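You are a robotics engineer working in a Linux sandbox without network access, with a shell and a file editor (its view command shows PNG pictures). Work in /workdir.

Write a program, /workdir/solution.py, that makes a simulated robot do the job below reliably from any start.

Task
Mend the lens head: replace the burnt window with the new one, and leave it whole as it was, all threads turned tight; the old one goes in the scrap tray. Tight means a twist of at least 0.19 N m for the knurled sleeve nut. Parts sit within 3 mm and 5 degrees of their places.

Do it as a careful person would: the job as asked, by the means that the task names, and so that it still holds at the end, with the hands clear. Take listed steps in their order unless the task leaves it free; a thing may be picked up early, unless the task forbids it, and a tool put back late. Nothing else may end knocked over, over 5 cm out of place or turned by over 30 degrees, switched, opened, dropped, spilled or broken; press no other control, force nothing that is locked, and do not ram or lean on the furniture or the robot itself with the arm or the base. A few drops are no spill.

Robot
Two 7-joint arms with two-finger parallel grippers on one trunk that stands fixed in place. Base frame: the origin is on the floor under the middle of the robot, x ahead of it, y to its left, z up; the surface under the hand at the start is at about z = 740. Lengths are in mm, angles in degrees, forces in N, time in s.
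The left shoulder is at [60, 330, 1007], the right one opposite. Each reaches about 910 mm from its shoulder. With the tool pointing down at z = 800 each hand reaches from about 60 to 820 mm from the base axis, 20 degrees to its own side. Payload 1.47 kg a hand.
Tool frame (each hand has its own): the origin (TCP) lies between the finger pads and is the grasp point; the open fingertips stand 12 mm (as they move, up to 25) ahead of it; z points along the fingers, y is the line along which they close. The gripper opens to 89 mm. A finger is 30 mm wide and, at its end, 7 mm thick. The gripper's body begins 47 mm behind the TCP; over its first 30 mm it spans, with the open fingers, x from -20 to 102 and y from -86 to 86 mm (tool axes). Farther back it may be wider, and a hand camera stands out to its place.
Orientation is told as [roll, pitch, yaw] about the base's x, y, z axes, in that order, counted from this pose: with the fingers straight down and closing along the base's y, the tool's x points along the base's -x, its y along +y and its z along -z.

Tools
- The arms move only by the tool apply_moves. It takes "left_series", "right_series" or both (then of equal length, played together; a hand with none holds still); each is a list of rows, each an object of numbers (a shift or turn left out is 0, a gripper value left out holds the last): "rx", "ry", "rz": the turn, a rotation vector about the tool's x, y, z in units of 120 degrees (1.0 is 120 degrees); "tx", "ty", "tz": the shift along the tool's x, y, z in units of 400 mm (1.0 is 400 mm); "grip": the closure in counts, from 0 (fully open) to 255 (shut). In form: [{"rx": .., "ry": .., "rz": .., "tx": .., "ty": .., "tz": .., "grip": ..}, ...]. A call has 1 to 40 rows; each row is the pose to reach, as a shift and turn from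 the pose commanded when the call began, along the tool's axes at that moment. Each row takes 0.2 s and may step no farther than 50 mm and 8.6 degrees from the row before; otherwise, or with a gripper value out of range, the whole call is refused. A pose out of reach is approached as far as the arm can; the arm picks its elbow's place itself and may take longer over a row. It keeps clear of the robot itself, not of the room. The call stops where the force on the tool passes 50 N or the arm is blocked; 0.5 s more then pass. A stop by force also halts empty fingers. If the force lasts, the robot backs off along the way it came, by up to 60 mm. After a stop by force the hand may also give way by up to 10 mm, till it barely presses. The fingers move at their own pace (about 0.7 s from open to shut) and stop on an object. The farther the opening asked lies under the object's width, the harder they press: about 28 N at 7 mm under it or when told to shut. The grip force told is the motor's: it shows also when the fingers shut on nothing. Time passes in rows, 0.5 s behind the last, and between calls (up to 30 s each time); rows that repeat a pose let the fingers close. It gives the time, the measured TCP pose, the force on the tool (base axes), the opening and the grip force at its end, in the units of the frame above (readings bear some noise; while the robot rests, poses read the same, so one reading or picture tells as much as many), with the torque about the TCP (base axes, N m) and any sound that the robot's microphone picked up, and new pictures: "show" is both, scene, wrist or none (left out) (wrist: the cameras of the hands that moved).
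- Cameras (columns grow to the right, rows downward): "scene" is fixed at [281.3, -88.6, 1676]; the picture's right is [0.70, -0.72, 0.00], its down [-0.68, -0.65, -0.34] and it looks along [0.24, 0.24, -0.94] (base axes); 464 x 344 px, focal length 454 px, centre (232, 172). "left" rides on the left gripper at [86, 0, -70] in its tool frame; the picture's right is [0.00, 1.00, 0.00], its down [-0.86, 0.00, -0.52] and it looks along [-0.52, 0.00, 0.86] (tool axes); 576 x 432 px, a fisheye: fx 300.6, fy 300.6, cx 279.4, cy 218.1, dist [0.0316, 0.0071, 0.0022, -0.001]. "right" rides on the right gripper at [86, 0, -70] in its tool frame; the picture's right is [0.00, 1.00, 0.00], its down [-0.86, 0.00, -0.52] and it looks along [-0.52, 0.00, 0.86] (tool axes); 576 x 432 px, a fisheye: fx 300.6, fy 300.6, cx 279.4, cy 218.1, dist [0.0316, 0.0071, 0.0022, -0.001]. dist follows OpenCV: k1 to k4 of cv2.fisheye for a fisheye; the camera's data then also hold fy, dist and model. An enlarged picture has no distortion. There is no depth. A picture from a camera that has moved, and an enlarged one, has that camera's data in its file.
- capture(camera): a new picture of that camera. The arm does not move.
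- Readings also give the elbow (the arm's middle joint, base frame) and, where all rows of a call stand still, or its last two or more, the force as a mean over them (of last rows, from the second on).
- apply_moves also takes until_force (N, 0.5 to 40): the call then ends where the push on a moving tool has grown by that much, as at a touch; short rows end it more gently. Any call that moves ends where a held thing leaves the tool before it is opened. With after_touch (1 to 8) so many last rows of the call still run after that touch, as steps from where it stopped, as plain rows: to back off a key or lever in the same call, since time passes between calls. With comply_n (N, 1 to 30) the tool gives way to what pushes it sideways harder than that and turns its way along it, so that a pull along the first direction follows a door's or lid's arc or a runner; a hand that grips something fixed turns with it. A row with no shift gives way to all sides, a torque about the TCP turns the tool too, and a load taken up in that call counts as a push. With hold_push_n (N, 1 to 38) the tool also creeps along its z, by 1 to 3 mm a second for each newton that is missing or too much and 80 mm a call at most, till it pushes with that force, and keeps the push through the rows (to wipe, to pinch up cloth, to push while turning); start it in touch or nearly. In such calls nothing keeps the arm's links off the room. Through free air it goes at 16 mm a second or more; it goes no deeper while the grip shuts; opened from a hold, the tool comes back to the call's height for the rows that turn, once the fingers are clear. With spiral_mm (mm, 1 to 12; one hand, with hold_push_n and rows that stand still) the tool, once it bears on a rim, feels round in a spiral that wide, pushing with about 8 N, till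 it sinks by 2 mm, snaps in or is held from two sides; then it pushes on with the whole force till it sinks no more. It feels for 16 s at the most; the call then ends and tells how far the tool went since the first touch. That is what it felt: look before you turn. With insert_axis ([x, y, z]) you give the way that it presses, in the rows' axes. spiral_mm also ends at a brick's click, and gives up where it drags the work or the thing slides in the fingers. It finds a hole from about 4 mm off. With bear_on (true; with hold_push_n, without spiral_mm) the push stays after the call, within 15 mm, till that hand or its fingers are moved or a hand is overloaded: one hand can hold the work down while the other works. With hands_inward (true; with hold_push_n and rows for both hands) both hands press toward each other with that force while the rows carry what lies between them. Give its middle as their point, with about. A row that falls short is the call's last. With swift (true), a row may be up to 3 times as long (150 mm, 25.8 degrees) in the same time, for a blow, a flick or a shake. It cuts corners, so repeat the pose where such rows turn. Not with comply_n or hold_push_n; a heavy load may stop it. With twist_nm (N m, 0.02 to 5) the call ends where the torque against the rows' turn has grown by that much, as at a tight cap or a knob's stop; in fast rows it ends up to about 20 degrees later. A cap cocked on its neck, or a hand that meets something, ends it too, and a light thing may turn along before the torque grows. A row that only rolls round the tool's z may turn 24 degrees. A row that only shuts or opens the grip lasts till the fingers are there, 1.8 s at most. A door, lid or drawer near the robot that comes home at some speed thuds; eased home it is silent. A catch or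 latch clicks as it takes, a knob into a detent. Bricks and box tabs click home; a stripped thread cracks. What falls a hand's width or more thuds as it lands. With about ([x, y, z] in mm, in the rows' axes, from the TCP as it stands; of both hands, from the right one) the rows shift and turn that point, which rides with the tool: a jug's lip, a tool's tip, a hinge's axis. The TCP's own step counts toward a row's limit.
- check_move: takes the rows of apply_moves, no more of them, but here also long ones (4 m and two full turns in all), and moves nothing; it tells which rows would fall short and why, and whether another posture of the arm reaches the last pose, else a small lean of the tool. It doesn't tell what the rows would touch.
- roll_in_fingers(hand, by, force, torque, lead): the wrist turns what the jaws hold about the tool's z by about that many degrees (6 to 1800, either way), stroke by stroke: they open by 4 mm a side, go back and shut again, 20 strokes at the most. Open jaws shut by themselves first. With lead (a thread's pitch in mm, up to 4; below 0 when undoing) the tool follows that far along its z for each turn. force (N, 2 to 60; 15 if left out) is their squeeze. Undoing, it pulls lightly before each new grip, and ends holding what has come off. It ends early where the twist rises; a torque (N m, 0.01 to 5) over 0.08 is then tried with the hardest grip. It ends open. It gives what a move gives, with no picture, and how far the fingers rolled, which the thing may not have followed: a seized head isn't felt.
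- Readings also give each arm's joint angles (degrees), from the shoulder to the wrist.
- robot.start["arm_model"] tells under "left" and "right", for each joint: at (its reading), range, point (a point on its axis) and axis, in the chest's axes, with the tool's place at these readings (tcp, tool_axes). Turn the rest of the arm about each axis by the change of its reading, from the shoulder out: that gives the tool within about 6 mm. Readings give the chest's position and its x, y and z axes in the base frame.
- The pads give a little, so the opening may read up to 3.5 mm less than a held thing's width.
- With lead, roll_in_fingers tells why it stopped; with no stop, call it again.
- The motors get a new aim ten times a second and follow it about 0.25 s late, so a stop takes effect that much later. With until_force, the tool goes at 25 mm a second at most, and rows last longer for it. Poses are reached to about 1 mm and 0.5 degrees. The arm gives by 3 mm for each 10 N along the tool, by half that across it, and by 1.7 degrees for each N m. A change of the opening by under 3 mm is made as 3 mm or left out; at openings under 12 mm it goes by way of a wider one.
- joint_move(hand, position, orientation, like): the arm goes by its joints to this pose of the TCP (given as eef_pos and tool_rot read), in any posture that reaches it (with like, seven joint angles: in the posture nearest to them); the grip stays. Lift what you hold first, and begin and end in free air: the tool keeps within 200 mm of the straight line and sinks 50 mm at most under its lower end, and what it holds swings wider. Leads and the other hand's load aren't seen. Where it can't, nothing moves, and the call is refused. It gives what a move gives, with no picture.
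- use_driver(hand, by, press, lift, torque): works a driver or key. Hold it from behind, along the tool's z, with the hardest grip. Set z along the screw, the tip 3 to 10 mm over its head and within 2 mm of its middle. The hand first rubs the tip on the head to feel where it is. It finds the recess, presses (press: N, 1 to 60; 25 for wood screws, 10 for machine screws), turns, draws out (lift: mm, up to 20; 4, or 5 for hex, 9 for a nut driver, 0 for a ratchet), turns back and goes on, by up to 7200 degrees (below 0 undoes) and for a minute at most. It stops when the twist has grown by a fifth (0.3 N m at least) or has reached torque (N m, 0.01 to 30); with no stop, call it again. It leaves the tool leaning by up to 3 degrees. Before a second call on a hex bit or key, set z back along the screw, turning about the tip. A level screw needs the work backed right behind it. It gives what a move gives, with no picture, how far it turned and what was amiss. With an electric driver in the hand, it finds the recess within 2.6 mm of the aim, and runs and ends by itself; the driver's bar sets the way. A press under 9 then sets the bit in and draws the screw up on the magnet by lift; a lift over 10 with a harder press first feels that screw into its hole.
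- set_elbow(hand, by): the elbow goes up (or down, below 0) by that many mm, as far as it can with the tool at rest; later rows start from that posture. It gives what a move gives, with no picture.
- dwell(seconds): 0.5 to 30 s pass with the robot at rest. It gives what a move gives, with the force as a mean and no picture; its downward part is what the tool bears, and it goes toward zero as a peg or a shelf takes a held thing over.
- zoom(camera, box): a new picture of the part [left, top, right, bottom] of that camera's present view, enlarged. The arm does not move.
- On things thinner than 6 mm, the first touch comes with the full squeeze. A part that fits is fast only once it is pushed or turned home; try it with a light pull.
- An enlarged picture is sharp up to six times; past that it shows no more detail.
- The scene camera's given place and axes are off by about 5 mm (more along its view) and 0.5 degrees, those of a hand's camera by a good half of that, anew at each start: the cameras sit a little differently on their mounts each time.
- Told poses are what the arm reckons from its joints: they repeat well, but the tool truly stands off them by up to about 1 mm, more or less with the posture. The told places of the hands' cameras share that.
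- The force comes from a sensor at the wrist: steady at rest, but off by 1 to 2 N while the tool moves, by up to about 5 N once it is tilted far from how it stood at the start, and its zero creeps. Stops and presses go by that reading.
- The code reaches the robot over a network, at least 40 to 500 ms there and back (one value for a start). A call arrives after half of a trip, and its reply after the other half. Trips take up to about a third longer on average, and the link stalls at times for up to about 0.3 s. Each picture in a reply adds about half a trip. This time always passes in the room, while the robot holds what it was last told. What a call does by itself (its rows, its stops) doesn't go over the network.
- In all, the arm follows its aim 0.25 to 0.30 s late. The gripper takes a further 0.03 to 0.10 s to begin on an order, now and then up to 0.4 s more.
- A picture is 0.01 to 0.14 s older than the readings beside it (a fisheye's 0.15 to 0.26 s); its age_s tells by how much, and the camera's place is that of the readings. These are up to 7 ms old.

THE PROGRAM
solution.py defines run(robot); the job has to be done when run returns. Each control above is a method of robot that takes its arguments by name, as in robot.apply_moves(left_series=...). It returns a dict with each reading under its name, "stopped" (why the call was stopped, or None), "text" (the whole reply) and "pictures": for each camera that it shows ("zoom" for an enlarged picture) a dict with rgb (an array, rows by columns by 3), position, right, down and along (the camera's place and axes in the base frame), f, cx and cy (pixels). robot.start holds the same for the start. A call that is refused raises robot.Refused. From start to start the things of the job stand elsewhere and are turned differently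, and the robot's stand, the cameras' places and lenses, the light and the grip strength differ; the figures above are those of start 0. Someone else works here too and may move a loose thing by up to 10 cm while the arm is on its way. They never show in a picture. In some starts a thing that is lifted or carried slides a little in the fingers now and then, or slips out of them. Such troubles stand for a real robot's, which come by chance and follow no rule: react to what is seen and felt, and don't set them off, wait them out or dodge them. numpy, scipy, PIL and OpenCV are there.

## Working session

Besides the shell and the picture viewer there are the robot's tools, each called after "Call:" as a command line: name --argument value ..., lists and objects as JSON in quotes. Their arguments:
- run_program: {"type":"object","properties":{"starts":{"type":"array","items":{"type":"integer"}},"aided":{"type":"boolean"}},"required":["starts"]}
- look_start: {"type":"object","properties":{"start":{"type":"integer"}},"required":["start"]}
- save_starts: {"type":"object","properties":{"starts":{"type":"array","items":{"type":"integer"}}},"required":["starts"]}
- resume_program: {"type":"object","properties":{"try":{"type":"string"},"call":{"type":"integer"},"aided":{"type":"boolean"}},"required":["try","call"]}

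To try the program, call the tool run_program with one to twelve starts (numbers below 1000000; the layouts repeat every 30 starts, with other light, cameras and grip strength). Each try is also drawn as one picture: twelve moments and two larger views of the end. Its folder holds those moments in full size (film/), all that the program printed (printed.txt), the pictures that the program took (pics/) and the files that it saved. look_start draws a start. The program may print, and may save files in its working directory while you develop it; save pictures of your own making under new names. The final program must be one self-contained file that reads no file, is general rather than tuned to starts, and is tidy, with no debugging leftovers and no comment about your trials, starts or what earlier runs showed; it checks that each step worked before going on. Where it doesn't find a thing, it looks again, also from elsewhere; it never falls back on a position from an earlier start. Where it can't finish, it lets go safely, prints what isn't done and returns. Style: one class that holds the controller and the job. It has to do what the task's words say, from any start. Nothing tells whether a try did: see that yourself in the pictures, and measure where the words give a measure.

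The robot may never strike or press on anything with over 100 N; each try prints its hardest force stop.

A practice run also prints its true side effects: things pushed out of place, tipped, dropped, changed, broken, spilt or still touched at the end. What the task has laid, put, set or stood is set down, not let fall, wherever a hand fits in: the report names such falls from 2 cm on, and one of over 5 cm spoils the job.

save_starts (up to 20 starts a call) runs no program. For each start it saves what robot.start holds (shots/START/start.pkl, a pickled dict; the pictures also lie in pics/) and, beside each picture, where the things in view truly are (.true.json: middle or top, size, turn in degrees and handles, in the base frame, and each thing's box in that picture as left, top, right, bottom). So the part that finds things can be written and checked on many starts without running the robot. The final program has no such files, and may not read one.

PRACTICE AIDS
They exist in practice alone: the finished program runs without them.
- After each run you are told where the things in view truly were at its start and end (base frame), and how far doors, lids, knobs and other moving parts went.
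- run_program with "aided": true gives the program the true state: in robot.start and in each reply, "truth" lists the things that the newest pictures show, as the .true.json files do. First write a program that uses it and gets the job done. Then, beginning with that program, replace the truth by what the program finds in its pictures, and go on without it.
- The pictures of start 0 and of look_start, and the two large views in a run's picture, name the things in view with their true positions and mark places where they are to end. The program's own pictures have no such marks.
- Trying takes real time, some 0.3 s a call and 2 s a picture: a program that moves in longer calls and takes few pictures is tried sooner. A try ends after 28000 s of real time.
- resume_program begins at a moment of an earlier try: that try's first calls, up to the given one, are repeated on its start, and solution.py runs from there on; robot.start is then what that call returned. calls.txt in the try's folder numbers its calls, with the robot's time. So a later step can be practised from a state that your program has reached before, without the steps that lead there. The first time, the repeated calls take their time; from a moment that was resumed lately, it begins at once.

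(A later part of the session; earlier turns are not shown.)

```bash
cd /workdir; sed -n 1,450p dev/mender.py
```

```text
"""Replaces the burnt window of a lens head with the new one and screws the head together again.

Every part is round, so it is found by fitting its outline to the edges in a hand camera's picture.
Lengths are in mm and angles in degrees; poses are in the base frame unless said otherwise.
"""
from types import SimpleNamespace as Record

import cv2
import numpy as np
from scipy.spatial.transform import Rotation

UP = np.array([0.0, 0.0, 1.0])
DOWNWARD = np.diag([-1.0, 1.0, -1.0])
SIDE = {'left': 1, 'right': -1}
SHOULDER = {hand: np.array([60.0, 330.0 * side, 1007.0]) for hand, side in SIDE.items()}
EASY_YAW = {'left': 55, 'right': -30}

# Half cross-sections of the parts, as (radius, height over the part's foot).
SOCKET = [(11.9, 6.7), (15.3, 6.7), (15.3, 0.8), (16.1, 0), (20.5, 0)]
WINDOW = [(0, 13.5), (11.9, 13.5), *SOCKET, (20.4, 12.8), (15, 13), (15, 17.6), (13.6, 19), (11.9, 19), (11.9, 16), (0, 16)]
OUTLINE = {
    'body': [(0, 15.2), (29.9, 15.2), (29.9, 55.5), (28, 57.5), (0, 57.5)],
    'neck': [(0, 0), (20.5, 0), (20.5, 15.5), (15, 15.5), (15, 20.1), (13.6, 21.5), (11.7, 21.5), (0, 21.5)],
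    'burnt': WINDOW,
    'new': WINDOW,
    'ring': [*SOCKET, (20.5, 12), (15, 12), (15, 16.6), (13.6, 18), (11.9, 18)],
    'nozzle': [*SOCKET, (20.5, 9.4), (19.5, 10.5), (15, 10.5), (7, 36), (3.8, 36)],
    'nut': [(16, 46), (21.7, 46), (21.7, 0), (26.9, 0), (26.9, 49.4), (25.4, 51), (16, 51)],
}
# From a part's foot up to the foot of the next one on the head; the tight nut reaches down over the others.
RISE = {'body': 57.5, 'neck': 15.5, 'burnt': 13, 'new': 13, 'ring': 12, 'nozzle': -35, 'nut': 51}
# From a part's foot up to the middle of the wall that the fingers take.
WAIST = {'burnt': 6.5, 'new': 6.5, 'ring': 6, 'nozzle': 5, 'nut': 28}
NAME = {'burnt': 'burnt window', 'new': 'new window', 'ring': 'air ring', 'nozzle': 'copper nozzle', 'nut': 'sleeve nut'}
PAIR = ('ring', 'nozzle')
TABLE_HEIGHT, BOARD_THICKNESS = 740, 12
PLATE = (130, 100, 15)
TRAY, TRAY_FLOOR = (110, 100, 28), 4
THREAD_PITCH, THREAD_LENGTH, STROKE, TIGHT = 1.5, 6.0, 300, 0.29

# Colours, as the lowest and highest (hue, saturation, value).
TINT = {
    'teal': ((160, 0.14, 0.15), (200, 0.5, 1)),
    'wood': ((26, 0.25, 0.35), (44, 0.56, 1)),
    'yellow': ((39, 0.6, 0.25), (62, 1, 1)),
    'blue': ((203, 0.15, 0.08), (242, 1, 1)),
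    'purple': ((235, 0.2, 0), (300, 1, 1)),
    'red': ((-20, 0.33, 0.06), (13, 1, 1)),
    'copper': ((13, 0.5, 0.08), (33, 1, 1)),
    'black': ((-60, 0, 0), (300, 0.45, 0.3)),
    'dull': ((-60, 0, 0.1), (300, 0.42, 1)),
    'grey': ((-60, 0, 0.25), (300, 0.17, 1)),
    'soot': ((15, 0, 0.1), (150, 0.45, 0.55)),
    'brown': ((15, 0.12, 0.12), (55, 0.6, 0.8)),
    'clear': ((160, 0.06, 0.2), (228, 0.5, 1)),
}
# The colours of each part's wall and glass, and the colour that gives it away from afar.
WALL = {'body': 'blue', 'neck': 'dull', 'burnt': 'dull', 'new': 'dull', 'ring': 'red', 'nozzle': 'copper', 'nut': 'black'}
GLASS = {'neck': 'purple', 'burnt': 'brown', 'new': 'clear'}
TELLTALE = {'burnt': 'soot', 'new': 'grey', 'ring': 'red', 'nozzle': 'copper', 'nut': 'black'}
FAINT_MATCH, GOOD_MATCH, CLEAR_MATCH = 0.42, 0.58, 0.68


def unit(vector):
    return vector / (np.linalg.norm(vector, axis=-1, keepdims=True) + 1e-12)


def turn(axis, degrees):
    return Rotation.from_rotvec(np.asarray(axis, float) * degrees, degrees=True).as_matrix()


def wrap(degrees):
    return (degrees + 180) % 360 - 180


def heading(vector):
    return np.degrees(np.arctan2(vector[1], vector[0]))


def angle_between(a, b):
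    return np.degrees(np.arccos(np.clip(a @ b, -1, 1)))


def apart(a, b):
    """Distance as seen from above."""
    return np.linalg.norm((a - b)[..., :2], axis=-1)


def frame_of(axis):
    side = unit(np.cross(axis, (1, 0, 0) if abs(axis[0]) < 0.8 else (0, 1, 0)))
    return np.column_stack([side, np.cross(axis, side), axis])


def lattice(reaches, steps):
    ticks = [np.arange(-(reach // step), reach // step + 1) * step for reach, step in zip(reaches, steps)]
    return np.stack(np.meshgrid(*ticks, indexing='ij'), -1).reshape(-1, len(ticks))


def attitude(yaw, pitch=0.0):
    """A tool that points down, turned by yaw, then tipped about its closing line; a pitch over 0 raises the camera."""
    return turn(UP, yaw) @ DOWNWARD @ turn((0, 1, 0), pitch)


def yaw_of(rotation):
    return heading(rotation[:, 1]) - 90


def fingertip(gap):
    """How far the fingertips stand ahead of the TCP."""
    return float(np.interp(gap, (30, 40, 47, 54, 68, 89), (24.7, 24.4, 23.1, 22.1, 19.6, 12.2)))


def counts(gap):
    return int(np.clip((88.8 - gap) / 0.348, 0, 255))


def tinted(rgb, tint):
    hsv = cv2.cvtColor(rgb.reshape(1, -1, 3).astype(np.float32) / 255, cv2.COLOR_RGB2HSV).reshape(rgb.shape)
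    hsv[..., 0] = (hsv[..., 0] + 60) % 360 - 60
    return np.all((hsv >= TINT[tint][0]) & (hsv <= TINT[tint][1]), axis=-1)


def sample(image, pixels):
    flat = pixels.reshape(-1, 2).astype(np.float32)
    places = np.resize(flat, (len(flat) // 1024 + 1, 1024, 2))
    values = cv2.remap(image, places, None, cv2.INTER_LINEAR).reshape(-1, image.shape[2])
    return values[:len(flat)].reshape(*pixels.shape[:-1], image.shape[2])


class Mender:
    """The controller and the job. A step whose check fails raises RuntimeError; the job then takes stock and goes on."""

    def __init__(self, robot):
        self.robot = robot
        self.readings = dict(robot.start)
        self.models, self.lens = {}, {}
        self.mount = {hand: np.zeros(3) for hand in SIDE}
        self.calibrated = set()
        self.hand = None
        self.board_height = TABLE_HEIGHT + BOARD_THICKNESS
        self.head = self.plate = self.tray = None
        self.teal, self.wood = np.zeros((2, *self.cells(0).shape[:2]), np.uint8)
        self.inland = self.cluttered = None
        self.board = self.backdrop = np.zeros((0, 3))
        self.window = 'burnt'
        self.stack = self.chain('nut')
        self.top = self.askew = self.load = None
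        self.loose = {}
        self.scrapped = self.tight = False
        self.troubles = []

    # ------------------------------------------------------------------ shapes

    @staticmethod
    def body(parts, foot, axis=UP):
        """Parts that sit on one another, with the place of the lowest one's foot and their axis."""
        return Record(parts=tuple(parts), foot=np.array(foot, float), axis=unit(np.array(axis, float)), match=0.0)

    def model(self, parts):
        """The creases, the flanks and the filled cross-section of parts that sit on one another."""
        if parts not in self.models:
            solid = np.zeros((640, 128), np.uint8)
            corners, flanks, base = set(), [], 0.0
            for index, part in enumerate(parts):
                outline = np.array(OUTLINE[part], float) + (0, base)
                cv2.fillPoly(solid, [np.round(outline * 4 + (0, 16)).astype(np.int32)], 1)
                corners |= {(r, z) for r, z in outline if r > 0}
                for a, b in zip(outline, np.roll(outline, -1, 0)):
                    count = int(np.linalg.norm(b - a) / 1.5) if a[0] + b[0] else 0
                    normal = unit(np.array([b[1] - a[1], a[0] - b[0]]))
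                    flanks += [(*(a + (b - a) * (k + 0.5) / count), *normal, index) for k in range(count)]
                base += RISE[part]
            creases = [(r, z, angle) for r, z in sorted(corners)
                       for angle in np.linspace(0, 2 * np.pi, int(r * 3) + 16, endpoint=False)]
            radius, height = np.max(list(corners), axis=0)
            self.models[parts] = Record(solid=cv2.erode(solid, np.ones((3, 3))) > 0, creases=np.array(creases),
                                        flanks=np.array(flanks), radius=radius, height=height,
                                        extent=np.hypot(radius, height / 2))
        return self.models[parts]

    def centre(self, body):
        return body.foot + body.axis * self.model(body.parts).height / 2

    def centred(self, parts, centre, axis):
        return self.body(parts, centre - axis * self.model(parts).height / 2, axis)

    def flipped(self, body):
        return self.centred(body.parts, self.centre(body), -body.axis)

    def hull(self, body):
        """Points on a body's creases; its outermost points are among them."""
        r, z, angle = self.model(body.parts).creases.T
        return np.column_stack([r * np.cos(angle), r * np.sin(angle), z]) @ frame_of(body.axis).T + body.foot

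    def skin(self, body):
        """Points spread over a body's surface, with their normals, radii and the index of their part."""
        frame = frame_of(body.axis)
        r, z, outward, upward, index = np.repeat(self.model(body.parts).flanks, 20, axis=0).T
        cos, sin = np.cos(np.arange(len(r)) * 0.32), np.sin(np.arange(len(r)) * 0.32)
        points = np.column_stack([r * cos, r * sin, z]) @ frame.T + body.foot
        return points, np.column_stack([outward * cos, outward * sin, upward]) @ frame.T, r, index

    def chain(self, top):
        """The parts of the head from its body up to this one."""
        order = ('body', 'neck', top if top in ('burnt', 'new') else self.window, 'ring', 'nozzle', 'nut')
        return order[:order.index(top) + 1]

    def seated(self, parts):
        """These parts in their place on the head."""
        return self.body(parts, self.head + UP * sum(RISE[part] for part in self.chain(parts[0])[:-1]))

    @staticmethod
    def finger_boxes(gap, tip):
        inner = gap / 2
        boxes = [((-15, inner, tip - 30), (15, inner + 8, tip)), ((-18, inner, -47), (18, inner + 30, tip - 30))]
        return boxes + [((low[0], -high[1], low[2]), (high[0], -low[1], high[2])) for low, high in boxes]

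    @staticmethod
    def rectangle(centre, size, yaw, step=4.0):
        """Points along the sides of a level rectangle, and the directions of those sides."""
        points, tangents = [], []
        for length, width, way in (size[0], size[1], yaw), (size[1], size[0], yaw + 90):
            along, across = turn(UP, way).T[:2]
            for offset in (-width / 2, width / 2):
                ticks = lattice((length / 2,), (step,))
                points.append(centre + offset * across + ticks * along)
                tangents.append(np.ones_like(ticks) * along)
        return np.vstack(points), np.vstack(tangents)

    # ------------------------------------------------------------------ pictures

    def view(self, picture, hand, distance=np.inf):
        """A picture of things this far off made ready for matching: its camera, its log brightness and the way of its edges."""
        position, rotation = self.pose(hand)
        smooth = max(1.0, 0.25 * picture['f'] / distance)
        shade = cv2.GaussianBlur(np.log(picture['rgb'].astype(np.float32) + 25), (0, 0), smooth)
        gx, gy = cv2.Sobel(shade, cv2.CV_32F, 1, 0) / 8, cv2.Sobel(shade, cv2.CV_32F, 0, 1) / 8
        tensor = np.dstack([(gx * gx - gy * gy).sum(2), (2 * gx * gy).sum(2), (gx * gx + gy * gy).sum(2)])
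        tensor = cv2.GaussianBlur(tensor, (0, 0), 0.8 * smooth)
        noise = 4 * float(np.median(tensor[..., 2])) + 1e-4 / smooth ** 2
        return Record(picture=picture, colour=cv2.blur(picture['rgb'], (3, 3)), shade=shade, noise=noise ** 0.5,
                      grain={0: tensor[..., :2] / (tensor[..., 2:] + noise)},
                      eye=picture['position'] + rotation @ self.mount[hand],
                      axes=np.array([picture[key] for key in ('right', 'down', 'along')]),
                      position=position, rotation=rotation, gap=self.gap(hand))

    def look(self, hand, centre=None, radius=None):
        """The hand camera's whole view, or an enlarged one of the ball round a point."""
        if centre is None or hand not in self.lens:
            self.lens[hand] = self.view(self.call('capture', camera=hand)['pictures'][hand], hand)
        lens = self.lens[hand]
        if centre is None:
            return lens
        position, rotation = self.pose(hand)
        target = lens.position + lens.rotation @ rotation.T @ (centre - position)
        size = np.array(lens.shade.shape[1::-1])
        distance = np.linalg.norm(target - lens.eye)
        half = np.clip(lens.picture['f'] * np.arcsin(min(radius / distance, 1)), 40, 150)
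        middle = np.clip(self.project(lens, target), half + 1, size - half - 1)
        box = [int(edge) for edge in (*(middle - half), *(middle + half))]
        return self.view(self.call('zoom', camera=hand, box=box)['pictures']['zoom'], hand, distance)

    @staticmethod
    def project(view, points):
        picture, local = view.picture, (points - view.eye) @ view.axes.T
        if picture.get('model') == 'fisheye':
            radial = np.linalg.norm(local[..., :2], axis=-1) + 1e-9
            angle = np.minimum(np.arctan2(radial, local[..., 2]), 1.5)
            scale = angle * np.polyval([*picture['dist'][::-1], 1], angle ** 2) / radial
        else:
            scale = 1 / np.maximum(local[..., 2], 1.0)
        focal = (picture['f'], picture.get('fy', picture['f']))
        return local[..., :2] * scale[..., None] * focal + (picture['cx'], picture['cy'])

    def magnification(self, view, point):
        """Pixels for each mm at this point."""
        across = frame_of(unit(point - view.eye)).T[:2]
        return np.linalg.norm(self.project(view, point + across) - self.project(view, point), axis=1).mean()

    @staticmethod
    def along_sight(view, point, height):
        """Where the line of sight through a point passes this height."""
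        return view.eye + (point - view.eye) * (height - view.eye[2]) / (point[..., 2:] - view.eye[2])

    def in_frame(self, view, points):
        pixels = self.project(view, points)
        return np.all((pixels > 3) & (pixels < np.array(view.shade.shape[1::-1]) - 4), axis=1)

    def in_sight(self, view, points, bodies):
        """Which points lie in the picture, hidden neither by the gripper nor by these bodies."""
        seen = self.in_frame(view, points)
        eye, rays = (view.eye - view.position) @ view.rotation, (points - view.eye) @ view.rotation + 1e-9
        for low, high in np.array(self.finger_boxes(view.gap, fingertip(view.gap)) + [((-20, -86, -77), (40, 86, -47))]):
            cuts = np.sort([(low - 0.7 - eye) / rays, (high + 0.7 - eye) / rays], axis=0)
            seen &= (cuts[0].max(1) > np.minimum(cuts[1].min(1), 1)) | (cuts[1].min(1) < 0)
        for body in bodies:
            model, frame = self.model(body.parts), frame_of(body.axis)
            start = (points - body.foot) @ frame
            way = unit((view.eye - body.foot) @ frame - start)
            nearest = ((UP * model.height / 2 - start) * way).sum(1)
            passing = np.linalg.norm(start + way * nearest[:, None] - UP * model.height / 2, axis=1)
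            near = seen & (passing < model.extent)
            lengths = np.maximum(nearest[near] - model.extent, 0.6)[:, None] + np.arange(0, 2 * model.extent, 1.3)
            x, y, z = (start[near, k, None] + way[near, k, None] * lengths for k in range(3))
            column = np.minimum(np.sqrt(x * x + y * y) * 4 + 0.5, 127).astype(int)
            seen[near] = ~model.solid[np.clip(z * 4 + 16.5, 0, 639).astype(int), column].any(1)
        return seen

    def contour(self, view, body, cover=(), thin=1):
        """Points and directions of those creases and silhouettes of a body that a view shows."""
        model, frame = self.model(body.parts), frame_of(body.axis)
        r, z, angle = model.creases[::thin].T
        points = [np.column_stack([r * np.cos(angle), r * np.sin(angle), z])]
        tangents = [np.column_stack([-np.sin(angle), np.cos(angle), 0 * z])]
        eye = (view.eye - body.foot) @ frame
        r, z, outward, upward, _ = model.flanks[model.flanks[:, 2] > 0.1][::thin].T
        cosine = (r - upward * (eye[2] - z) / outward) / (np.hypot(*eye[:2]) + 1e-9)
        for side in (-1, 1):
            angle = np.arctan2(eye[1], eye[0]) + side * np.arccos(np.clip(cosine, -1, 1))
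            cos, sin, grazed = np.cos(angle), np.sin(angle), abs(cosine) < 1
            points.append(np.column_stack([r * cos, r * sin, z])[grazed])
            tangents.append(np.column_stack([-upward * cos, -upward * sin, outward])[grazed])
        points, tangents = np.vstack(points) @ frame.T + body.foot, np.vstack(tangents) @ frame.T
        seen = self.in_sight(view, points, [body, *cover])
        return points[seen], tangents[seen]

    def agreement(self, view, points, tangents, shifts=np.zeros((1, 3)), blur=0.0):
        """How well the picture's edges run along a contour at each of these shifts, from -1 to 1."""
        if len(points) < 20:
            return np.zeros(len(shifts))
        sigma = round(2 * blur * self.magnification(view, points.mean(0))) / 2
        if sigma not in view.grain:
            view.grain[sigma] = cv2.GaussianBlur(view.grain[0], (0, 0), sigma)
        x, y = unit(self.project(view, points + 0.3 * tangents) - self.project(view, points)).T
        grain = sample(view.grain[sigma], self.project(view, points + shifts[:, None]))
        return (grain[..., 0] * (y * y - x * x) - grain[..., 1] * 2 * x * y).mean(1)

    def nearest_edges(self, view, pixels, normals, span):
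        """For each pixel, the way along its normal to the likeliest edge within span, and how clear that edge is."""
        steps = np.arange(-np.ceil(span) - 1, np.ceil(span) + 1.1, 0.5)
        strip = sample(view.shade, pixels[:, None] + steps[:, None] * normals[:, None])
        slope, steps = np.linalg.norm(strip[:, 2:] - strip[:, :-2], axis=2), steps[2:-2]
        before, here, after = slope[:, :-2], slope[:, 1:-1], slope[:, 2:]
        merit = (here >= before) * (here > after) * here / (here + 3 * view.noise) * np.exp(-(steps / span) ** 2)
        best = np.arange(len(pixels)), merit.argmax(1)
        bend = np.maximum(2 * here[best] - before[best] - after[best], 1e-9)
        offsets = steps[best[1]] + np.clip(0.25 * (after[best] - before[best]) / bend, -0.3, 0.3)
        return offsets, (merit[best] > 0) * here[best] ** 2 / (here[best] ** 2 + 4 * view.noise ** 2)

    def fit(self, view, guess, cover, lean):
        """Pulls a body onto the edges of a view; its axis may give by about lean degrees."""
        body, scale = self.body(guess.parts, guess.foot, guess.axis), self.magnification(view, self.centre(guess))
        stiffness = 1 / np.radians(max(lean, 1e-3))
        prior = np.diag([0.05, 0.05, 0.05, stiffness, stiffness])
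        for reach in (2.0, 1.6, 1.2, 0.9, 0.7, 0.5, 0.5):
            points, tangents = self.contour(view, body, cover)
            if len(points) < 40:
                return body
            pixels, centre, across = self.project(view, points), self.centre(body), frame_of(body.axis)[:, :2]
            normals = unit(self.project(view, points + 0.3 * tangents) - pixels)[:, ::-1] * (1, -1)
            offsets, trust = self.nearest_edges(view, pixels, normals, np.clip(reach * scale, 2, 30))
            pull = np.column_stack([((self.project(view, points + 0.1 * way) - pixels) * normals).sum(1) for way in np.eye(3)])
            design = np.hstack([pull, np.cross(points - centre, pull) @ across]) / (0.1 * scale)
            back, change = np.r_[0, 0, 0, np.cross(body.axis, guess.axis) @ across * stiffness], np.zeros(5)
            for _ in range(4):
                weights = 2.5 * np.sqrt(trust) / (1 + ((offsets / scale - design @ change) / (0.3 * reach)) ** 2)
                change = np.linalg.lstsq(np.vstack([design * weights[:, None], prior]),
                                         np.r_[offsets / scale * weights, back], rcond=None)[0]
            body = self.centred(body.parts, centre + change[:3], Rotation.from_rotvec(across @ change[3:]).apply(body.axis))
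        framed = self.in_frame(view, self.hull(body)).mean()
        body.match = float(self.agreement(view, *self.contour(view, body, cover))[0] * min(framed / 0.6, 1))
        return body

    def best_fit(self, view, guesses, reach, depth, lean=0.0, cover=()):
        """The best fit near any of the guesses: within reach across the view, depth along it and lean degrees."""
        step, seeds = max(1.0, reach / 10), []
        for guess in guesses:
            centre = self.centre(guess)
            sight = frame_of(unit(centre - view.eye))
            offsets = lattice((reach, reach, depth), (step, step, 3 * step))
            for tilt in lattice((lean, lean), (9, 9)):
                axis = turn(frame_of(guess.axis)[:, :2] @ tilt, 1) @ guess.axis
                contour = self.contour(view, self.centred(guess.parts, centre, axis), cover, thin=3)
                scores = self.agreement(view, *contour, offsets @ sight.T, 0.35 * step)
                for _ in range(3):
                    best = offsets[scores.argmax()]
                    seeds.append((scores.max(), self.centred(guess.parts, centre + sight @ best, axis)))
                    scores[np.linalg.norm((offsets - best) / (1, 1, 3), axis=1) < 1.5 * step] = -1
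        seeds.sort(key=lambda seed: -seed[0])
        found = max((self.fit(view, seed, cover, lean) for _, seed in seeds[:4 + len(seeds) // 10]), key=lambda b: b.match)
        return max(found, self.fit(view, found, cover, lean), key=lambda b: b.match)

    def right_colours(self, view, body, cover):
        """Whether each part's wall has its colour, and no glass has more of another glass's colour than of its own."""
        points, normals, radii, index = self.skin(body)
        seen = (unit(view.eye - points) * normals).sum(1) > 0.35
        seen[seen] = self.in_sight(view, points[seen], [body, *cover])
        colours = sample(view.colour, self.project(view, points))
        for k, part in enumerate(body.parts):
            wall = seen & (index == k)
            glass = wall & (radii > 4.5) & (radii < 10.5) & (normals[:, 2] > 0.9)
            if wall.sum() >= 12 and tinted(colours[wall], WALL[part]).mean() < 0.35:
                return False
            if part in GLASS and glass.sum() >= 12:
                shares = {owner: tinted(colours[glass], tint).mean() for owner, tint in GLASS.items()}
                if shares[part] < max(shares.values()) - 0.1:
                    return False
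        return True

    def recognise(self, view, guesses, reach, depth, lean=0.0, cover=(), least=GOOD_MATCH):
        """The best fit if both its edges and its colours bear it out, else None."""
        body = self.best_fit(view, guesses, reach, depth, lean, cover)
        return body if body.match > least and self.right_colours(view, body, cover) else None

    def watch(self, hand, body, reach=10, lean=0.0, cover=()):
        """A body as an enlarged picture shows it now, or None. A faint match counts if nothing round about fits better."""
        centre, extent = self.centre(body), self.model(body.parts).extent
        near = self.recognise(self.look(hand, centre, extent + reach), [body], reach, max(reach, 10), lean, cover, FAINT_MATCH)
        if near and near.match > CLEAR_MATCH:
            return near
        view = self.look(hand, centre, extent + 30)
        least = max(self.fit(view, near, cover, lean).match + 0.04, FAINT_MATCH) if near else GOOD_MATCH
        guesses = [body, self.flipped(body)] if body.parts in self.loose else [body]
        return self.recognise(view, guesses, 30, 20, 3 * lean, cover, least) or near

    def identify(self, view, part, place, support, cover):
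        """A part about this line of sight, however it is turned; the less likely a pose, the better it has to fit."""
        lying = 117 if part == 'nozzle' else 90
        found, merit, coloured = None, GOOD_MATCH, False
        for tilts, lean, handicap in ((0, 180), 0.5, 0), ((lying,), 9, 0.02), (range(15, 180, 15), 9, 0.08):
            if merit > 0.8 or len(tilts) > 2 and not coloured:
                break
            guesses = []
            for tilt in tilts:
                for yaw in np.linspace(0, 360, int(23 * np.sin(np.radians(tilt))) + 1, endpoint=False):
                    axis = turn(UP, yaw) @ turn((0, 1, 0), tilt) @ UP
                    under = self.hull(self.centred((part,), np.zeros(3), axis))[:, 2].min()
                    guesses.append(self.centred((part,), self.along_sight(view, place, support - under), axis))
            rough = self.best_fit(view, guesses, 18, 16, 0.9 * lean, cover)
            coloured = coloured or self.right_colours(view, rough, cover)
            body = self.recognise(view, [rough, self.flipped(rough)], 5, 6, lean, cover, merit + handicap)
            if body:
                found, merit = body, body.match - handicap
        return found

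    @staticmethod
    def cells(height):
        """A level grid, 3 mm fine, over all that the arms reach."""
        return (lattice((450, 600, 0), (3, 3, 1)) + (480, 0, height)).reshape(301, 401, 3)
```

```bash
cd /workdir; sed -n 450,880p dev/mender.py
```

```text
    def floor_plan(self, view, height):
        """The picture laid flat on a level plane: the cells, their colours and which of them the picture shows."""
        cells = self.cells(height)
        shown = self.in_sight(view, cells.reshape(-1, 3), []).reshape(cells.shape[:2])
        return cells, sample(view.colour, self.project(view, cells)), shown

    @staticmethod
    def largest_patch(mask):
        mask = cv2.morphologyEx(mask.astype(np.uint8), cv2.MORPH_OPEN, np.ones((3, 3)))
        count, labels, stats, _ = cv2.connectedComponentsWithStats(mask)
        return labels == 1 + stats[1:, cv2.CC_STAT_AREA].argmax() if count > 1 else mask > 0

    @staticmethod
    def depth_in(mask):
        """For each cell, how far it lies inside a region."""
        return 3 * cv2.distanceTransform(mask.astype(np.uint8), cv2.DIST_L2, 5)

    def map_board(self, view):
        """Adds to the map of the board and of the bare table; what covers the table behind the board counts as a slope."""
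        cells, colours, shown = self.floor_plan(view, self.board_height)
        self.teal |= self.largest_patch(tinted(colours, 'teal') & shown)
        self.wood |= cv2.morphologyEx((tinted(colours, 'wood') & shown).astype(np.uint8), cv2.MORPH_OPEN, np.ones((5, 5)))
        if not self.teal.any():
            return False
        corners = cv2.boxPoints(cv2.minAreaRect(cv2.findNonZero(self.teal))).round().astype(np.int32)
        board = cv2.fillConvexPoly(np.zeros_like(self.teal), corners, 1)
        self.inland = self.depth_in(board) - self.depth_in(1 - board)
        self.board = cells[::2, ::2][board[::2, ::2] > 0]
        covered = self.depth_in(1 - (board | self.wood))
        self.cluttered = self.depth_in(covered < 36) < 36
        slope = cells + UP * (2 * covered[..., None] - BOARD_THICKNESS)
        self.backdrop = slope[(covered > 36) & (covered < 135) & (cells[..., 0] > self.board[:, 0].mean())][::5]
        return True

    def map_plate(self, view):
        """Notes how the plate under the head is turned."""
        shifts = lattice((6, 6, 0), (1, 1, 1))
        self.plate = max(range(0, 180, 2), key=lambda yaw: self.agreement(
            view, *self.rectangle(self.head + UP * PLATE[2], PLATE, yaw), shifts, 1.0).max())

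    def map_tray(self, view, cover=()):
        """Notes the middle of the tray's floor and the way of its long side, if the view shows the tray."""
        height = self.board_height + TRAY[2]
        cells, colours, shown = self.floor_plan(view, height)
        patch = self.largest_patch(tinted(colours, 'yellow') & shown)
        if not 600 < patch.sum() < 2400:
            return False
        middle, _, yaw = cv2.minAreaRect(cells[patch][:, :2].astype(np.float32))
        rim, shifts, fits = np.r_[middle, height], lattice((21, 21, 0), (1.5, 1.5, 1)), []
        for way in (yaw + lattice((6,), (3,)) + (0, 90)).ravel():
            points, tangents = self.rectangle(rim, TRAY, way)
            seen = self.in_sight(view, points, cover)
            scores = self.agreement(view, points[seen], tangents[seen], shifts, 1.0)
            fits.append((scores.max(), way, shifts[scores.argmax()]))
        score, way, shift = max(fits, key=lambda fit: fit[0])
        if score > 0.35:
            self.tray = Record(floor=rim + shift - UP * (TRAY[2] - TRAY_FLOOR), yaw=way)
        return score > 0.35

    def sweep(self, view, parts):
        """The three places on the board at which these parts, standing upright, fit a view best."""
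        places = self.cells(self.board_height)[self.inland > 0]
        tiles = np.round(places[:, 0] / 60) * 100 + np.round(places[:, 1] / 60)
        scores = np.zeros(len(places))
        for tile in np.unique(tiles):
            middle = places[tiles == tile].mean(0)
            contour = self.contour(view, self.body(parts, middle), thin=4)
            if len(contour[0]) > 50:
                scores[tiles == tile] = self.agreement(view, *contour, places[tiles == tile] - middle, 1.2)
        return self.peaks(places, scores, 3, 0.1)

    @staticmethod
    def peaks(places, merit, count, least):
        """The places of highest merit that lie well apart."""
        best, merit = [], merit.copy()
        while len(best) < count and merit.max() > least:
            best.append(places[merit.argmax()])
            merit[apart(places, best[-1]) < 35] = 0
        return best

    def likely_places(self, view, part):
        """Places on the board's plane, best first, behind which a small thing of this part's colour shows."""
        cells, colours, shown = self.floor_plan(view, self.board_height)
        shown[shown] = self.in_sight(view, cells[shown], self.known_bodies())
        shown = cv2.erode(shown.astype(np.uint8), np.ones((3, 3))) > 0

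        def spread(values, mm):
            return cv2.GaussianBlur(values.astype(np.float32), (0, 0), mm / 3)

        grain = sample(view.grain[0], self.project(view, cells)) * shown[..., None]
        roundness = spread(np.linalg.norm(grain, axis=2), 12) - np.linalg.norm(spread(grain, 12), axis=2)
        merit = spread(tinted(colours, TELLTALE[part]) & shown, 10) * roundness * ~self.cluttered
        on_plate = self.ground(self.along_sight(view, cells, self.board_height + PLATE[2]), 8) > self.board_height
        merit[on_plate | (self.inland < -10)] *= 0.3
        return self.peaks(cells.reshape(-1, 3), merit.ravel(), 6, 0.003)

    def ground(self, points, margin=0.0):
        """The height of the plate, the board or the table under each point, with the first two grown by a margin."""
        index = np.clip((points - self.cells(0)[0, 0])[..., :2] / 3 + 0.5, 0, np.subtract(self.inland.shape, 1)).astype(int)
        on_board = self.inland[index[..., 0], index[..., 1]] > -margin
        on_plate = np.all(abs((points - self.head) @ turn(UP, self.plate))[..., :2] < np.divide(PLATE[:2], 2) + margin, axis=-1)
        return self.board_height + np.where(on_plate, PLATE[2], np.where(on_board, 0, -BOARD_THICKNESS))

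    def on_ground(self, body):
        """Whether a body neither hangs in the air nor sinks into the ground."""
        points = self.hull(body)
        return (points[:, 2] - self.ground(points, 8)).min() < 9 and (points[:, 2] - self.ground(points, -8)).min() > -8

    def in_tray(self, body):
        if self.tray is None:
            return False
        offset = (self.centre(body) - self.tray.floor) @ turn(UP, self.tray.yaw)
        return bool(np.all(abs(offset[:2]) < np.array(TRAY[:2]) / 2 - 12)) and self.hull(body)[:, 2].min() < self.tray.floor[2] + 8

    # ------------------------------------------------------------------ motion

    def call(self, control, **arguments):
        reply = getattr(self.robot, control)(**arguments)
        self.readings.update(reply)
        return reply

    def pose(self, hand):
        rotation = Rotation.from_euler('xyz', self.readings[hand + '_tool_rot'], degrees=True).as_matrix() @ DOWNWARD
        return np.array(self.readings[hand + '_eef_pos'], float), rotation

    def gap(self, hand):
        return self.readings[hand + '_finger_gap']

    def wound(self, hand):
        """The last joint's angle, counted in the sense of a turn about the tool's z."""
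        return -SIDE[hand] * self.readings[hand + '_joint angles'][6]

    def play(self, hand, rows, **stop):
        """Runs rows; tells whether the stop that was asked for ended them. Any other stop is a trouble."""
        stopped = self.call('apply_moves', **{hand + '_series': rows}, **stop)['stopped']
        if stopped and 'left the tool' in stopped:
            self.load = None
        if stopped and not (stop and ('as much as was asked' in stopped or 'torque grew' in stopped)):
            raise RuntimeError(f'the {hand} hand was stopped: {stopped}')
        return bool(stopped)

    def rows(self, hand, poses):
        position, rotation = self.pose(hand)
        rows, spin = [], np.zeros(3)
        for place, turned in poses:
            vector = Rotation.from_matrix(rotation.T @ turned).as_rotvec(degrees=True)
            spin = min(vector, vector - 360 * unit(vector), key=lambda choice: np.linalg.norm(choice - spin))
            values = (*(place - position) @ rotation / 400, *spin / 120)
            rows.append({key: float(value) for key, value in zip(('tx', 'ty', 'tz', 'rx', 'ry', 'rz'), values)})
        return rows

    def move(self, hand, position, rotation=None, pace=None, **stop):
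        """Goes straight to a pose at pace mm a row, more gently with a load."""
        start, held = self.pose(hand)
        swing = Rotation.from_matrix(held.T @ (held if rotation is None else rotation)).as_rotvec(degrees=True)
        pace = pace or (22 if self.load else 42)
        count = int(np.clip(np.ceil(max(np.linalg.norm(position - start) / pace, np.linalg.norm(swing) / 8)), 1, 39))
        rows = self.rows(hand, [(start + (position - start) * k / count, held @ turn(swing, k / count))
                                for k in range(1, count + 1)])
        return self.play(hand, rows + rows[-1:], **stop)

    def settle(self, hand, position, rotation):
        """Corrects the pose in small moves till it is met closely."""
        for _ in range(3):
            miss = position - self.pose(hand)[0]
            if np.hypot(*miss[:2]) < 0.8 and abs(miss[2]) < 1.2:
                return
            self.move(hand, position, rotation, pace=10)
        if np.linalg.norm(position - self.pose(hand)[0]) > 2.5:
            raise RuntimeError(f'the {hand} hand does not reach its pose')

    def roll(self, hand, degrees, advance=0.0, pace=23.5, **stop):
        """Turns the tool about its z, advancing along it."""
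        count = int(np.clip(np.ceil(abs(degrees) / pace), 1, 40))
        rows = [{'rz': float(degrees * k / count / 120), 'tz': float(advance * k / count / 400)} for k in range(1, count + 1)]
        return self.play(hand, rows, **stop)

    def open_to(self, hand, gap):
        if abs(self.gap(hand) - gap) > 2:
            self.play(hand, [{'grip': counts(gap)}])

    def shut_on(self, hand, width):
        self.play(hand, [{'grip': 255}])
        if not width - 4.5 < self.gap(hand) < width + 3:
            raise RuntimeError(f'the fingers shut to {self.gap(hand)} mm, not on a part of {width:.0f} mm')

    def easy_yaw(self, hand):
        """The yaw in which a hand works by preference; it changes with each trouble, to give a fresh view."""
        return EASY_YAW[hand] + SIDE[hand] * (0, 30, 15, 45)[len(self.troubles) % 4]

    def home(self, hand):
        return attitude(self.easy_yaw(hand))

    def roll_for(self, hand, position, rotation):
        """The turn of the plumb tool that leads to a pose within the last joint's range, and that joint's angle there."""
        here, held = self.pose(hand)
        bearing, wound = heading(here - SHOULDER[hand]), self.wound(hand)
        if held[2, 2] > -0.98:
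            wound += wrap(bearing - yaw_of(held) + 180 - wound)
        swung = wound + wrap(heading(position - SHOULDER[hand]) - bearing)
        shortest = wrap(yaw_of(held) - yaw_of(rotation))
        if abs(shortest) < 20:
            return shortest, swung + shortest
        return wrap(swung + shortest) - swung, wrap(swung + shortest)

    def known_bodies(self):
        bodies = list(self.loose.values())
        return bodies if self.head is None else [self.body(self.stack, self.head), *bodies]

    def obstacles(self, but=()):
        """Points on everything known that stands on the table, but for these parts."""
        clouds = [self.board]
        for body in self.known_bodies():
            points, _, _, index = self.skin(body)
            clouds.append(points[np.isin(index, [k for k, part in enumerate(body.parts) if part not in but])][::3])
        if self.plate is not None:
            cells = np.pad(lattice((PLATE[0] / 2, PLATE[1] / 2), (5, 5)), ((0, 0), (0, 1)))
            clouds.append(self.head + UP * PLATE[2] + cells @ turn(UP, self.plate).T)
        if self.tray is not None:
            for inset in (0, 10):
                size = np.subtract(TRAY[:2], inset)
                clouds.append(self.rectangle(self.tray.floor + UP * (TRAY[2] - TRAY_FLOOR), size, self.tray.yaw)[0])
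        return np.vstack(clouds)

    def clearance(self, obstacles, position, rotation, gap, tip):
        """The least distance of the gripper and the wrist from the obstacles that rise above the fingertips."""
        lowest = position[2] + tip * rotation[2, 2] - 15 * abs(rotation[2, 0])
        local = (obstacles[obstacles[:, 2] > lowest - 0.5] - position) @ rotation
        boxes = self.finger_boxes(gap, tip) + [((-20, -86, -77), (102, 86, -47)), ((-45, -86, -150), (115, 86, -77)),
                                               ((-55, -55, -330), (55, 55, -150))]
        return min(np.linalg.norm(np.maximum(np.maximum(low - local, local - high), 0), axis=1).min(initial=99)
                   for low, high in np.array(boxes))

    def route(self, hand, position, rotation):
        """The legs to a pose, each as (position, rotation, roll): up, round, across above everything, and down."""
        here, held = self.pose(hand)
        if apart(position, here) < 12 and Rotation.from_matrix(held.T @ rotation).magnitude() < 0.25:
            return [(position, rotation, 0)]
        hanging = 30.0
        if self.load:
            hanging = max(hanging, *(-(self.hull(self.load) @ turned[2]).min() for turned in (held, rotation)))
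        tallest = self.board_height + 170 if self.head is None else self.obstacles()[:, 2].max()
        height = tallest + hanging + 14
        above = np.r_[here[:2], max(here[2], height)]
        legs = [(above, held, 0)] if here[2] < height - 3 else []
        roll = self.roll_for(hand, position, rotation)[0]
        if abs(roll) > 45:
            if held[2, 2] > -0.99:
                held = attitude(yaw_of(held))
                legs.append((above, held, 0))
            legs.append((above, held @ turn(UP, roll), roll))
        if position[2] < height - 3:
            legs.append((np.r_[position[:2], height], rotation, 0))
        return legs + [(position, rotation, 0)]

    def reaches(self, hand, position, rotation):
        self.use(hand)
        poses = []
        for place, turned, roll in self.route(hand, position, rotation):
            poses += [(place, turned @ turn(UP, -roll * k / 4)) for k in ((3, 2, 1, 0) if roll else (0,))]
        return 'fall short' not in self.robot.check_move(**{hand + '_series': self.rows(hand, poses)})['text']

    def travel(self, hand, position, rotation):
        self.use(hand)
        for place, turned, roll in self.route(hand, position, rotation):
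            if roll:
                self.roll(hand, roll)
            else:
                self.move(hand, place, turned)
        if np.linalg.norm(position - self.pose(hand)[0]) > 8:
            raise RuntimeError(f'the {hand} hand does not reach its pose')

    def retire(self, hand):
        """Takes a hand up and out to its own side."""
        rest = np.array([330, 380 * SIDE[hand], self.board_height + 310])
        self.hand = hand
        self.travel(hand, rest, attitude(50 * SIDE[hand]))
        self.hand = None

    def use(self, hand):
        """Leaves the room over the board to one hand."""
        if self.hand not in (None, hand):
            self.retire(self.hand)
        self.hand = hand

    def hands_for(self, point):
        """The hands that reach a point: the right one first, unless it has to stretch."""
        stretch = {hand: apart(point, SHOULDER[hand]) for hand in SIDE}
        hands = sorted(SIDE, key=lambda hand: (stretch[hand] > 660, hand != 'right'))
        return [hand for hand in hands if stretch[hand] < 730]

    # ------------------------------------------------------------------ finding things

    def find_head(self):
        """Looks over the table, from one place after another, till the head is seen."""
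        self.head = self.plate = None
        for x, y in (440, -40), (440, -230), (420, 130), (560, -60), (320, -40):
            self.travel('right', np.array([x, y, self.board_height + 290]), attitude(-15))
            wide = self.look('right')
            if not self.map_board(wide):
                continue
            for parts in dict.fromkeys([self.stack, *map(self.chain, ('neck', 'new', 'nozzle', 'nut'))]):
                for place in self.sweep(wide, parts):
                    seen = self.watch('right', self.body(parts, place), 15)
                    if seen and abs(seen.foot[2] - self.board_height) < 25:
                        self.head = seen.foot
                        return
        raise RuntimeError('the lens head is not to be seen')

    def calibrate(self, hand):
        """Finds how the hand's camera really sits, from views of the head all round the tool's z."""
        self.travel(hand, self.head + UP * 185, self.home(hand))
        sightings, design = [], []
        for k in range(3):
            if k:
                self.roll(hand, -105 * SIDE[hand])
            seen = self.watch(hand, self.body(self.stack, self.head), 18, lean=0.3)
            if not seen:
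                raise RuntimeError('the lens head is not where it was')
            sightings.append(seen.foot)
            design.append(np.hstack([np.eye(2), -self.pose(hand)[1][:2, :2]]))
        sightings, design = np.array(sightings), np.vstack(design)
        solution = np.linalg.lstsq(design, sightings[:, :2].ravel(), rcond=None)[0]
        if abs(design @ solution - sightings[:, :2].ravel()).max() > 1.2:
            raise RuntimeError('the lens head did not stand still')
        self.mount[hand][:2] += solution[2:]
        self.head = np.r_[solution[:2], sightings[:, 2].mean()]
        if not self.calibrated:
            self.board_height = self.feel_height(hand)
        self.mount[hand][2] += self.head[2] - self.board_height
        self.head[2] = self.board_height
        self.calibrated.add(hand)

    def feel_height(self, hand):
        """The height of the head's foot, from a light touch on the top of the nut."""
        nut_top = self.hull(self.seated(('nut',)))[:, 2].max()
        self.settle(hand, np.r_[self.head[:2], nut_top + 65], self.pose(hand)[1])
        self.open_to(hand, 38)
        tip = fingertip(self.gap(hand))
        self.move(hand, np.r_[self.head[:2], nut_top + tip + 14], pace=8, until_force=4)
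        touched = self.move(hand, np.r_[self.head[:2], nut_top + tip - 14], pace=2, until_force=3)
        felt = self.pose(hand)[0][2] - tip
        self.move(hand, np.r_[self.head[:2], nut_top + 65])
        if not touched or abs(felt - nut_top) > 12:
            raise RuntimeError('the top of the nut was not felt')
        return self.head[2] + felt - nut_top

    def inspect(self, hand):
        """Looks at the head from above: where it stands, and which part is uppermost and how that sits."""
        for again in False, True:
            self.travel(hand, self.head + UP * 195, self.home(hand))
            view = self.look(hand, self.head + UP * 90, 72)
            base = self.recognise(view, [self.body(('body',), self.head)], 14, 8, cover=[self.body(self.chain('nut'), self.head)])
            if base:
                self.head = self.along_sight(view, base.foot, self.board_height)
            if base or again:
                break
            self.find_head()
            self.head[2] = self.board_height
        self.loose.pop(self.askew, None)
        self.askew, self.top = None, self.uppermost(view)
        part, = self.top.parts
        offset = self.top.foot - self.seated((part,)).foot
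        play = THREAD_LENGTH if part == 'nut' else 0
        sits = np.hypot(*offset[:2]) < 7 and offset[2] < play + 2.5 and angle_between(self.top.axis, UP) < 4
        self.stack = self.chain(part)
        self.loose = {parts: body for parts, body in self.loose.items() if not set(parts) & set(self.stack)}
        if not sits and part != 'neck':
            self.stack, self.askew = self.stack[:-1], (part,)
            self.loose[self.askew] = self.top

    def uppermost(self, view):
        """The part that lies on top of the head, on its seat or not."""
        for part in self.chain('nut')[:0:-1]:
            if self.place_of(part):
                continue
            seat, cover = self.seated((part,)), self.enclosed(part)
            top = self.recognise(view, [seat], 10, 12, 9, cover)
            if part != 'neck' and not (top and top.match > CLEAR_MATCH):
                support = seat.foot + UP * (25 if part == 'nut' else 2)
                askew = self.identify(view, part, support + UP * self.model(seat.parts).height * 0.6, support[2], [])
                top = askew if askew and (not top or askew.match > top.match + 0.08) else top
            if top and self.centre(top)[2] > self.centre(seat)[2] - 3:
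                return top
        raise RuntimeError('what sits on the head is not to be made out')

    def enclosed(self, part):
        """What a part on the head has inside it."""
        return [self.body(self.chain('nozzle'), self.head)] if part == 'nut' else []

    def survey(self, wanted):
        """Looks over the board, from more and more places, till the tray and the wanted parts are found."""
        earlier = {parts[-1]: body for parts, body in self.loose.items() if parts[-1] in wanted}
        self.loose = {parts: body for parts, body in self.loose.items() if not set(parts) & set(wanted)}
        self.tray = None
        stands = [(-10, 0, 0), (30, -170, -25), (30, 170, 25), (-110, -60, 0), (-20, 0, 180), (-60, -300, -40), (-60, 300, 55)]
        for number, (x, y, yaw) in enumerate(stands):
            hand = 'left' if y > 100 else 'right'
            position, rotation = self.head + (x, y, 270), attitude(yaw + (self.easy_yaw(hand) - EASY_YAW[hand]) / 2)
            if number and not self.reaches(hand, position, rotation):
                continue
            self.travel(hand, position, rotation)
            wide = self.look(hand)
            self.map_board(wide)
            if number == 0:
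                self.map_plate(wide)
            if self.tray is None:
                self.map_tray(wide)
            for part in sorted(wanted, key=lambda part: part not in earlier):
                if not self.place_of(part):
                    self.spot(hand, wide, part, earlier.get(part) if number == 0 else None)
            if self.tray and all(self.place_of(part) for part in wanted):
                return

    def spot(self, hand, wide, part, earlier):
        """Searches one view for a part, first where it was last known to be, and notes the best find."""
        others, places, finds = self.known_bodies(), self.likely_places(wide, part), []
        if earlier:
            places.insert(0, self.centre(earlier))
        for place in places:
            place = self.along_sight(wide, place, self.board_height + 20)
            view = self.look(hand, place, 62)
            body = self.identify(view, part, place, self.ground(place), others)
            if body and part == 'nozzle':
                pair = self.recognise(view, [self.body(PAIR, body.foot - body.axis * RISE['ring'], body.axis)], 2, 3, 3, others)
                body = pair if pair and self.on_ground(pair) else body
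            if not (body and self.on_ground(body) and self.hands_for(body.foot)):
                continue
            if all(np.linalg.norm(self.centre(body) - self.centre(other)) > 8 for other in others):
                if body.match > CLEAR_MATCH or self.ground(body.foot, 20) >= self.board_height:
```

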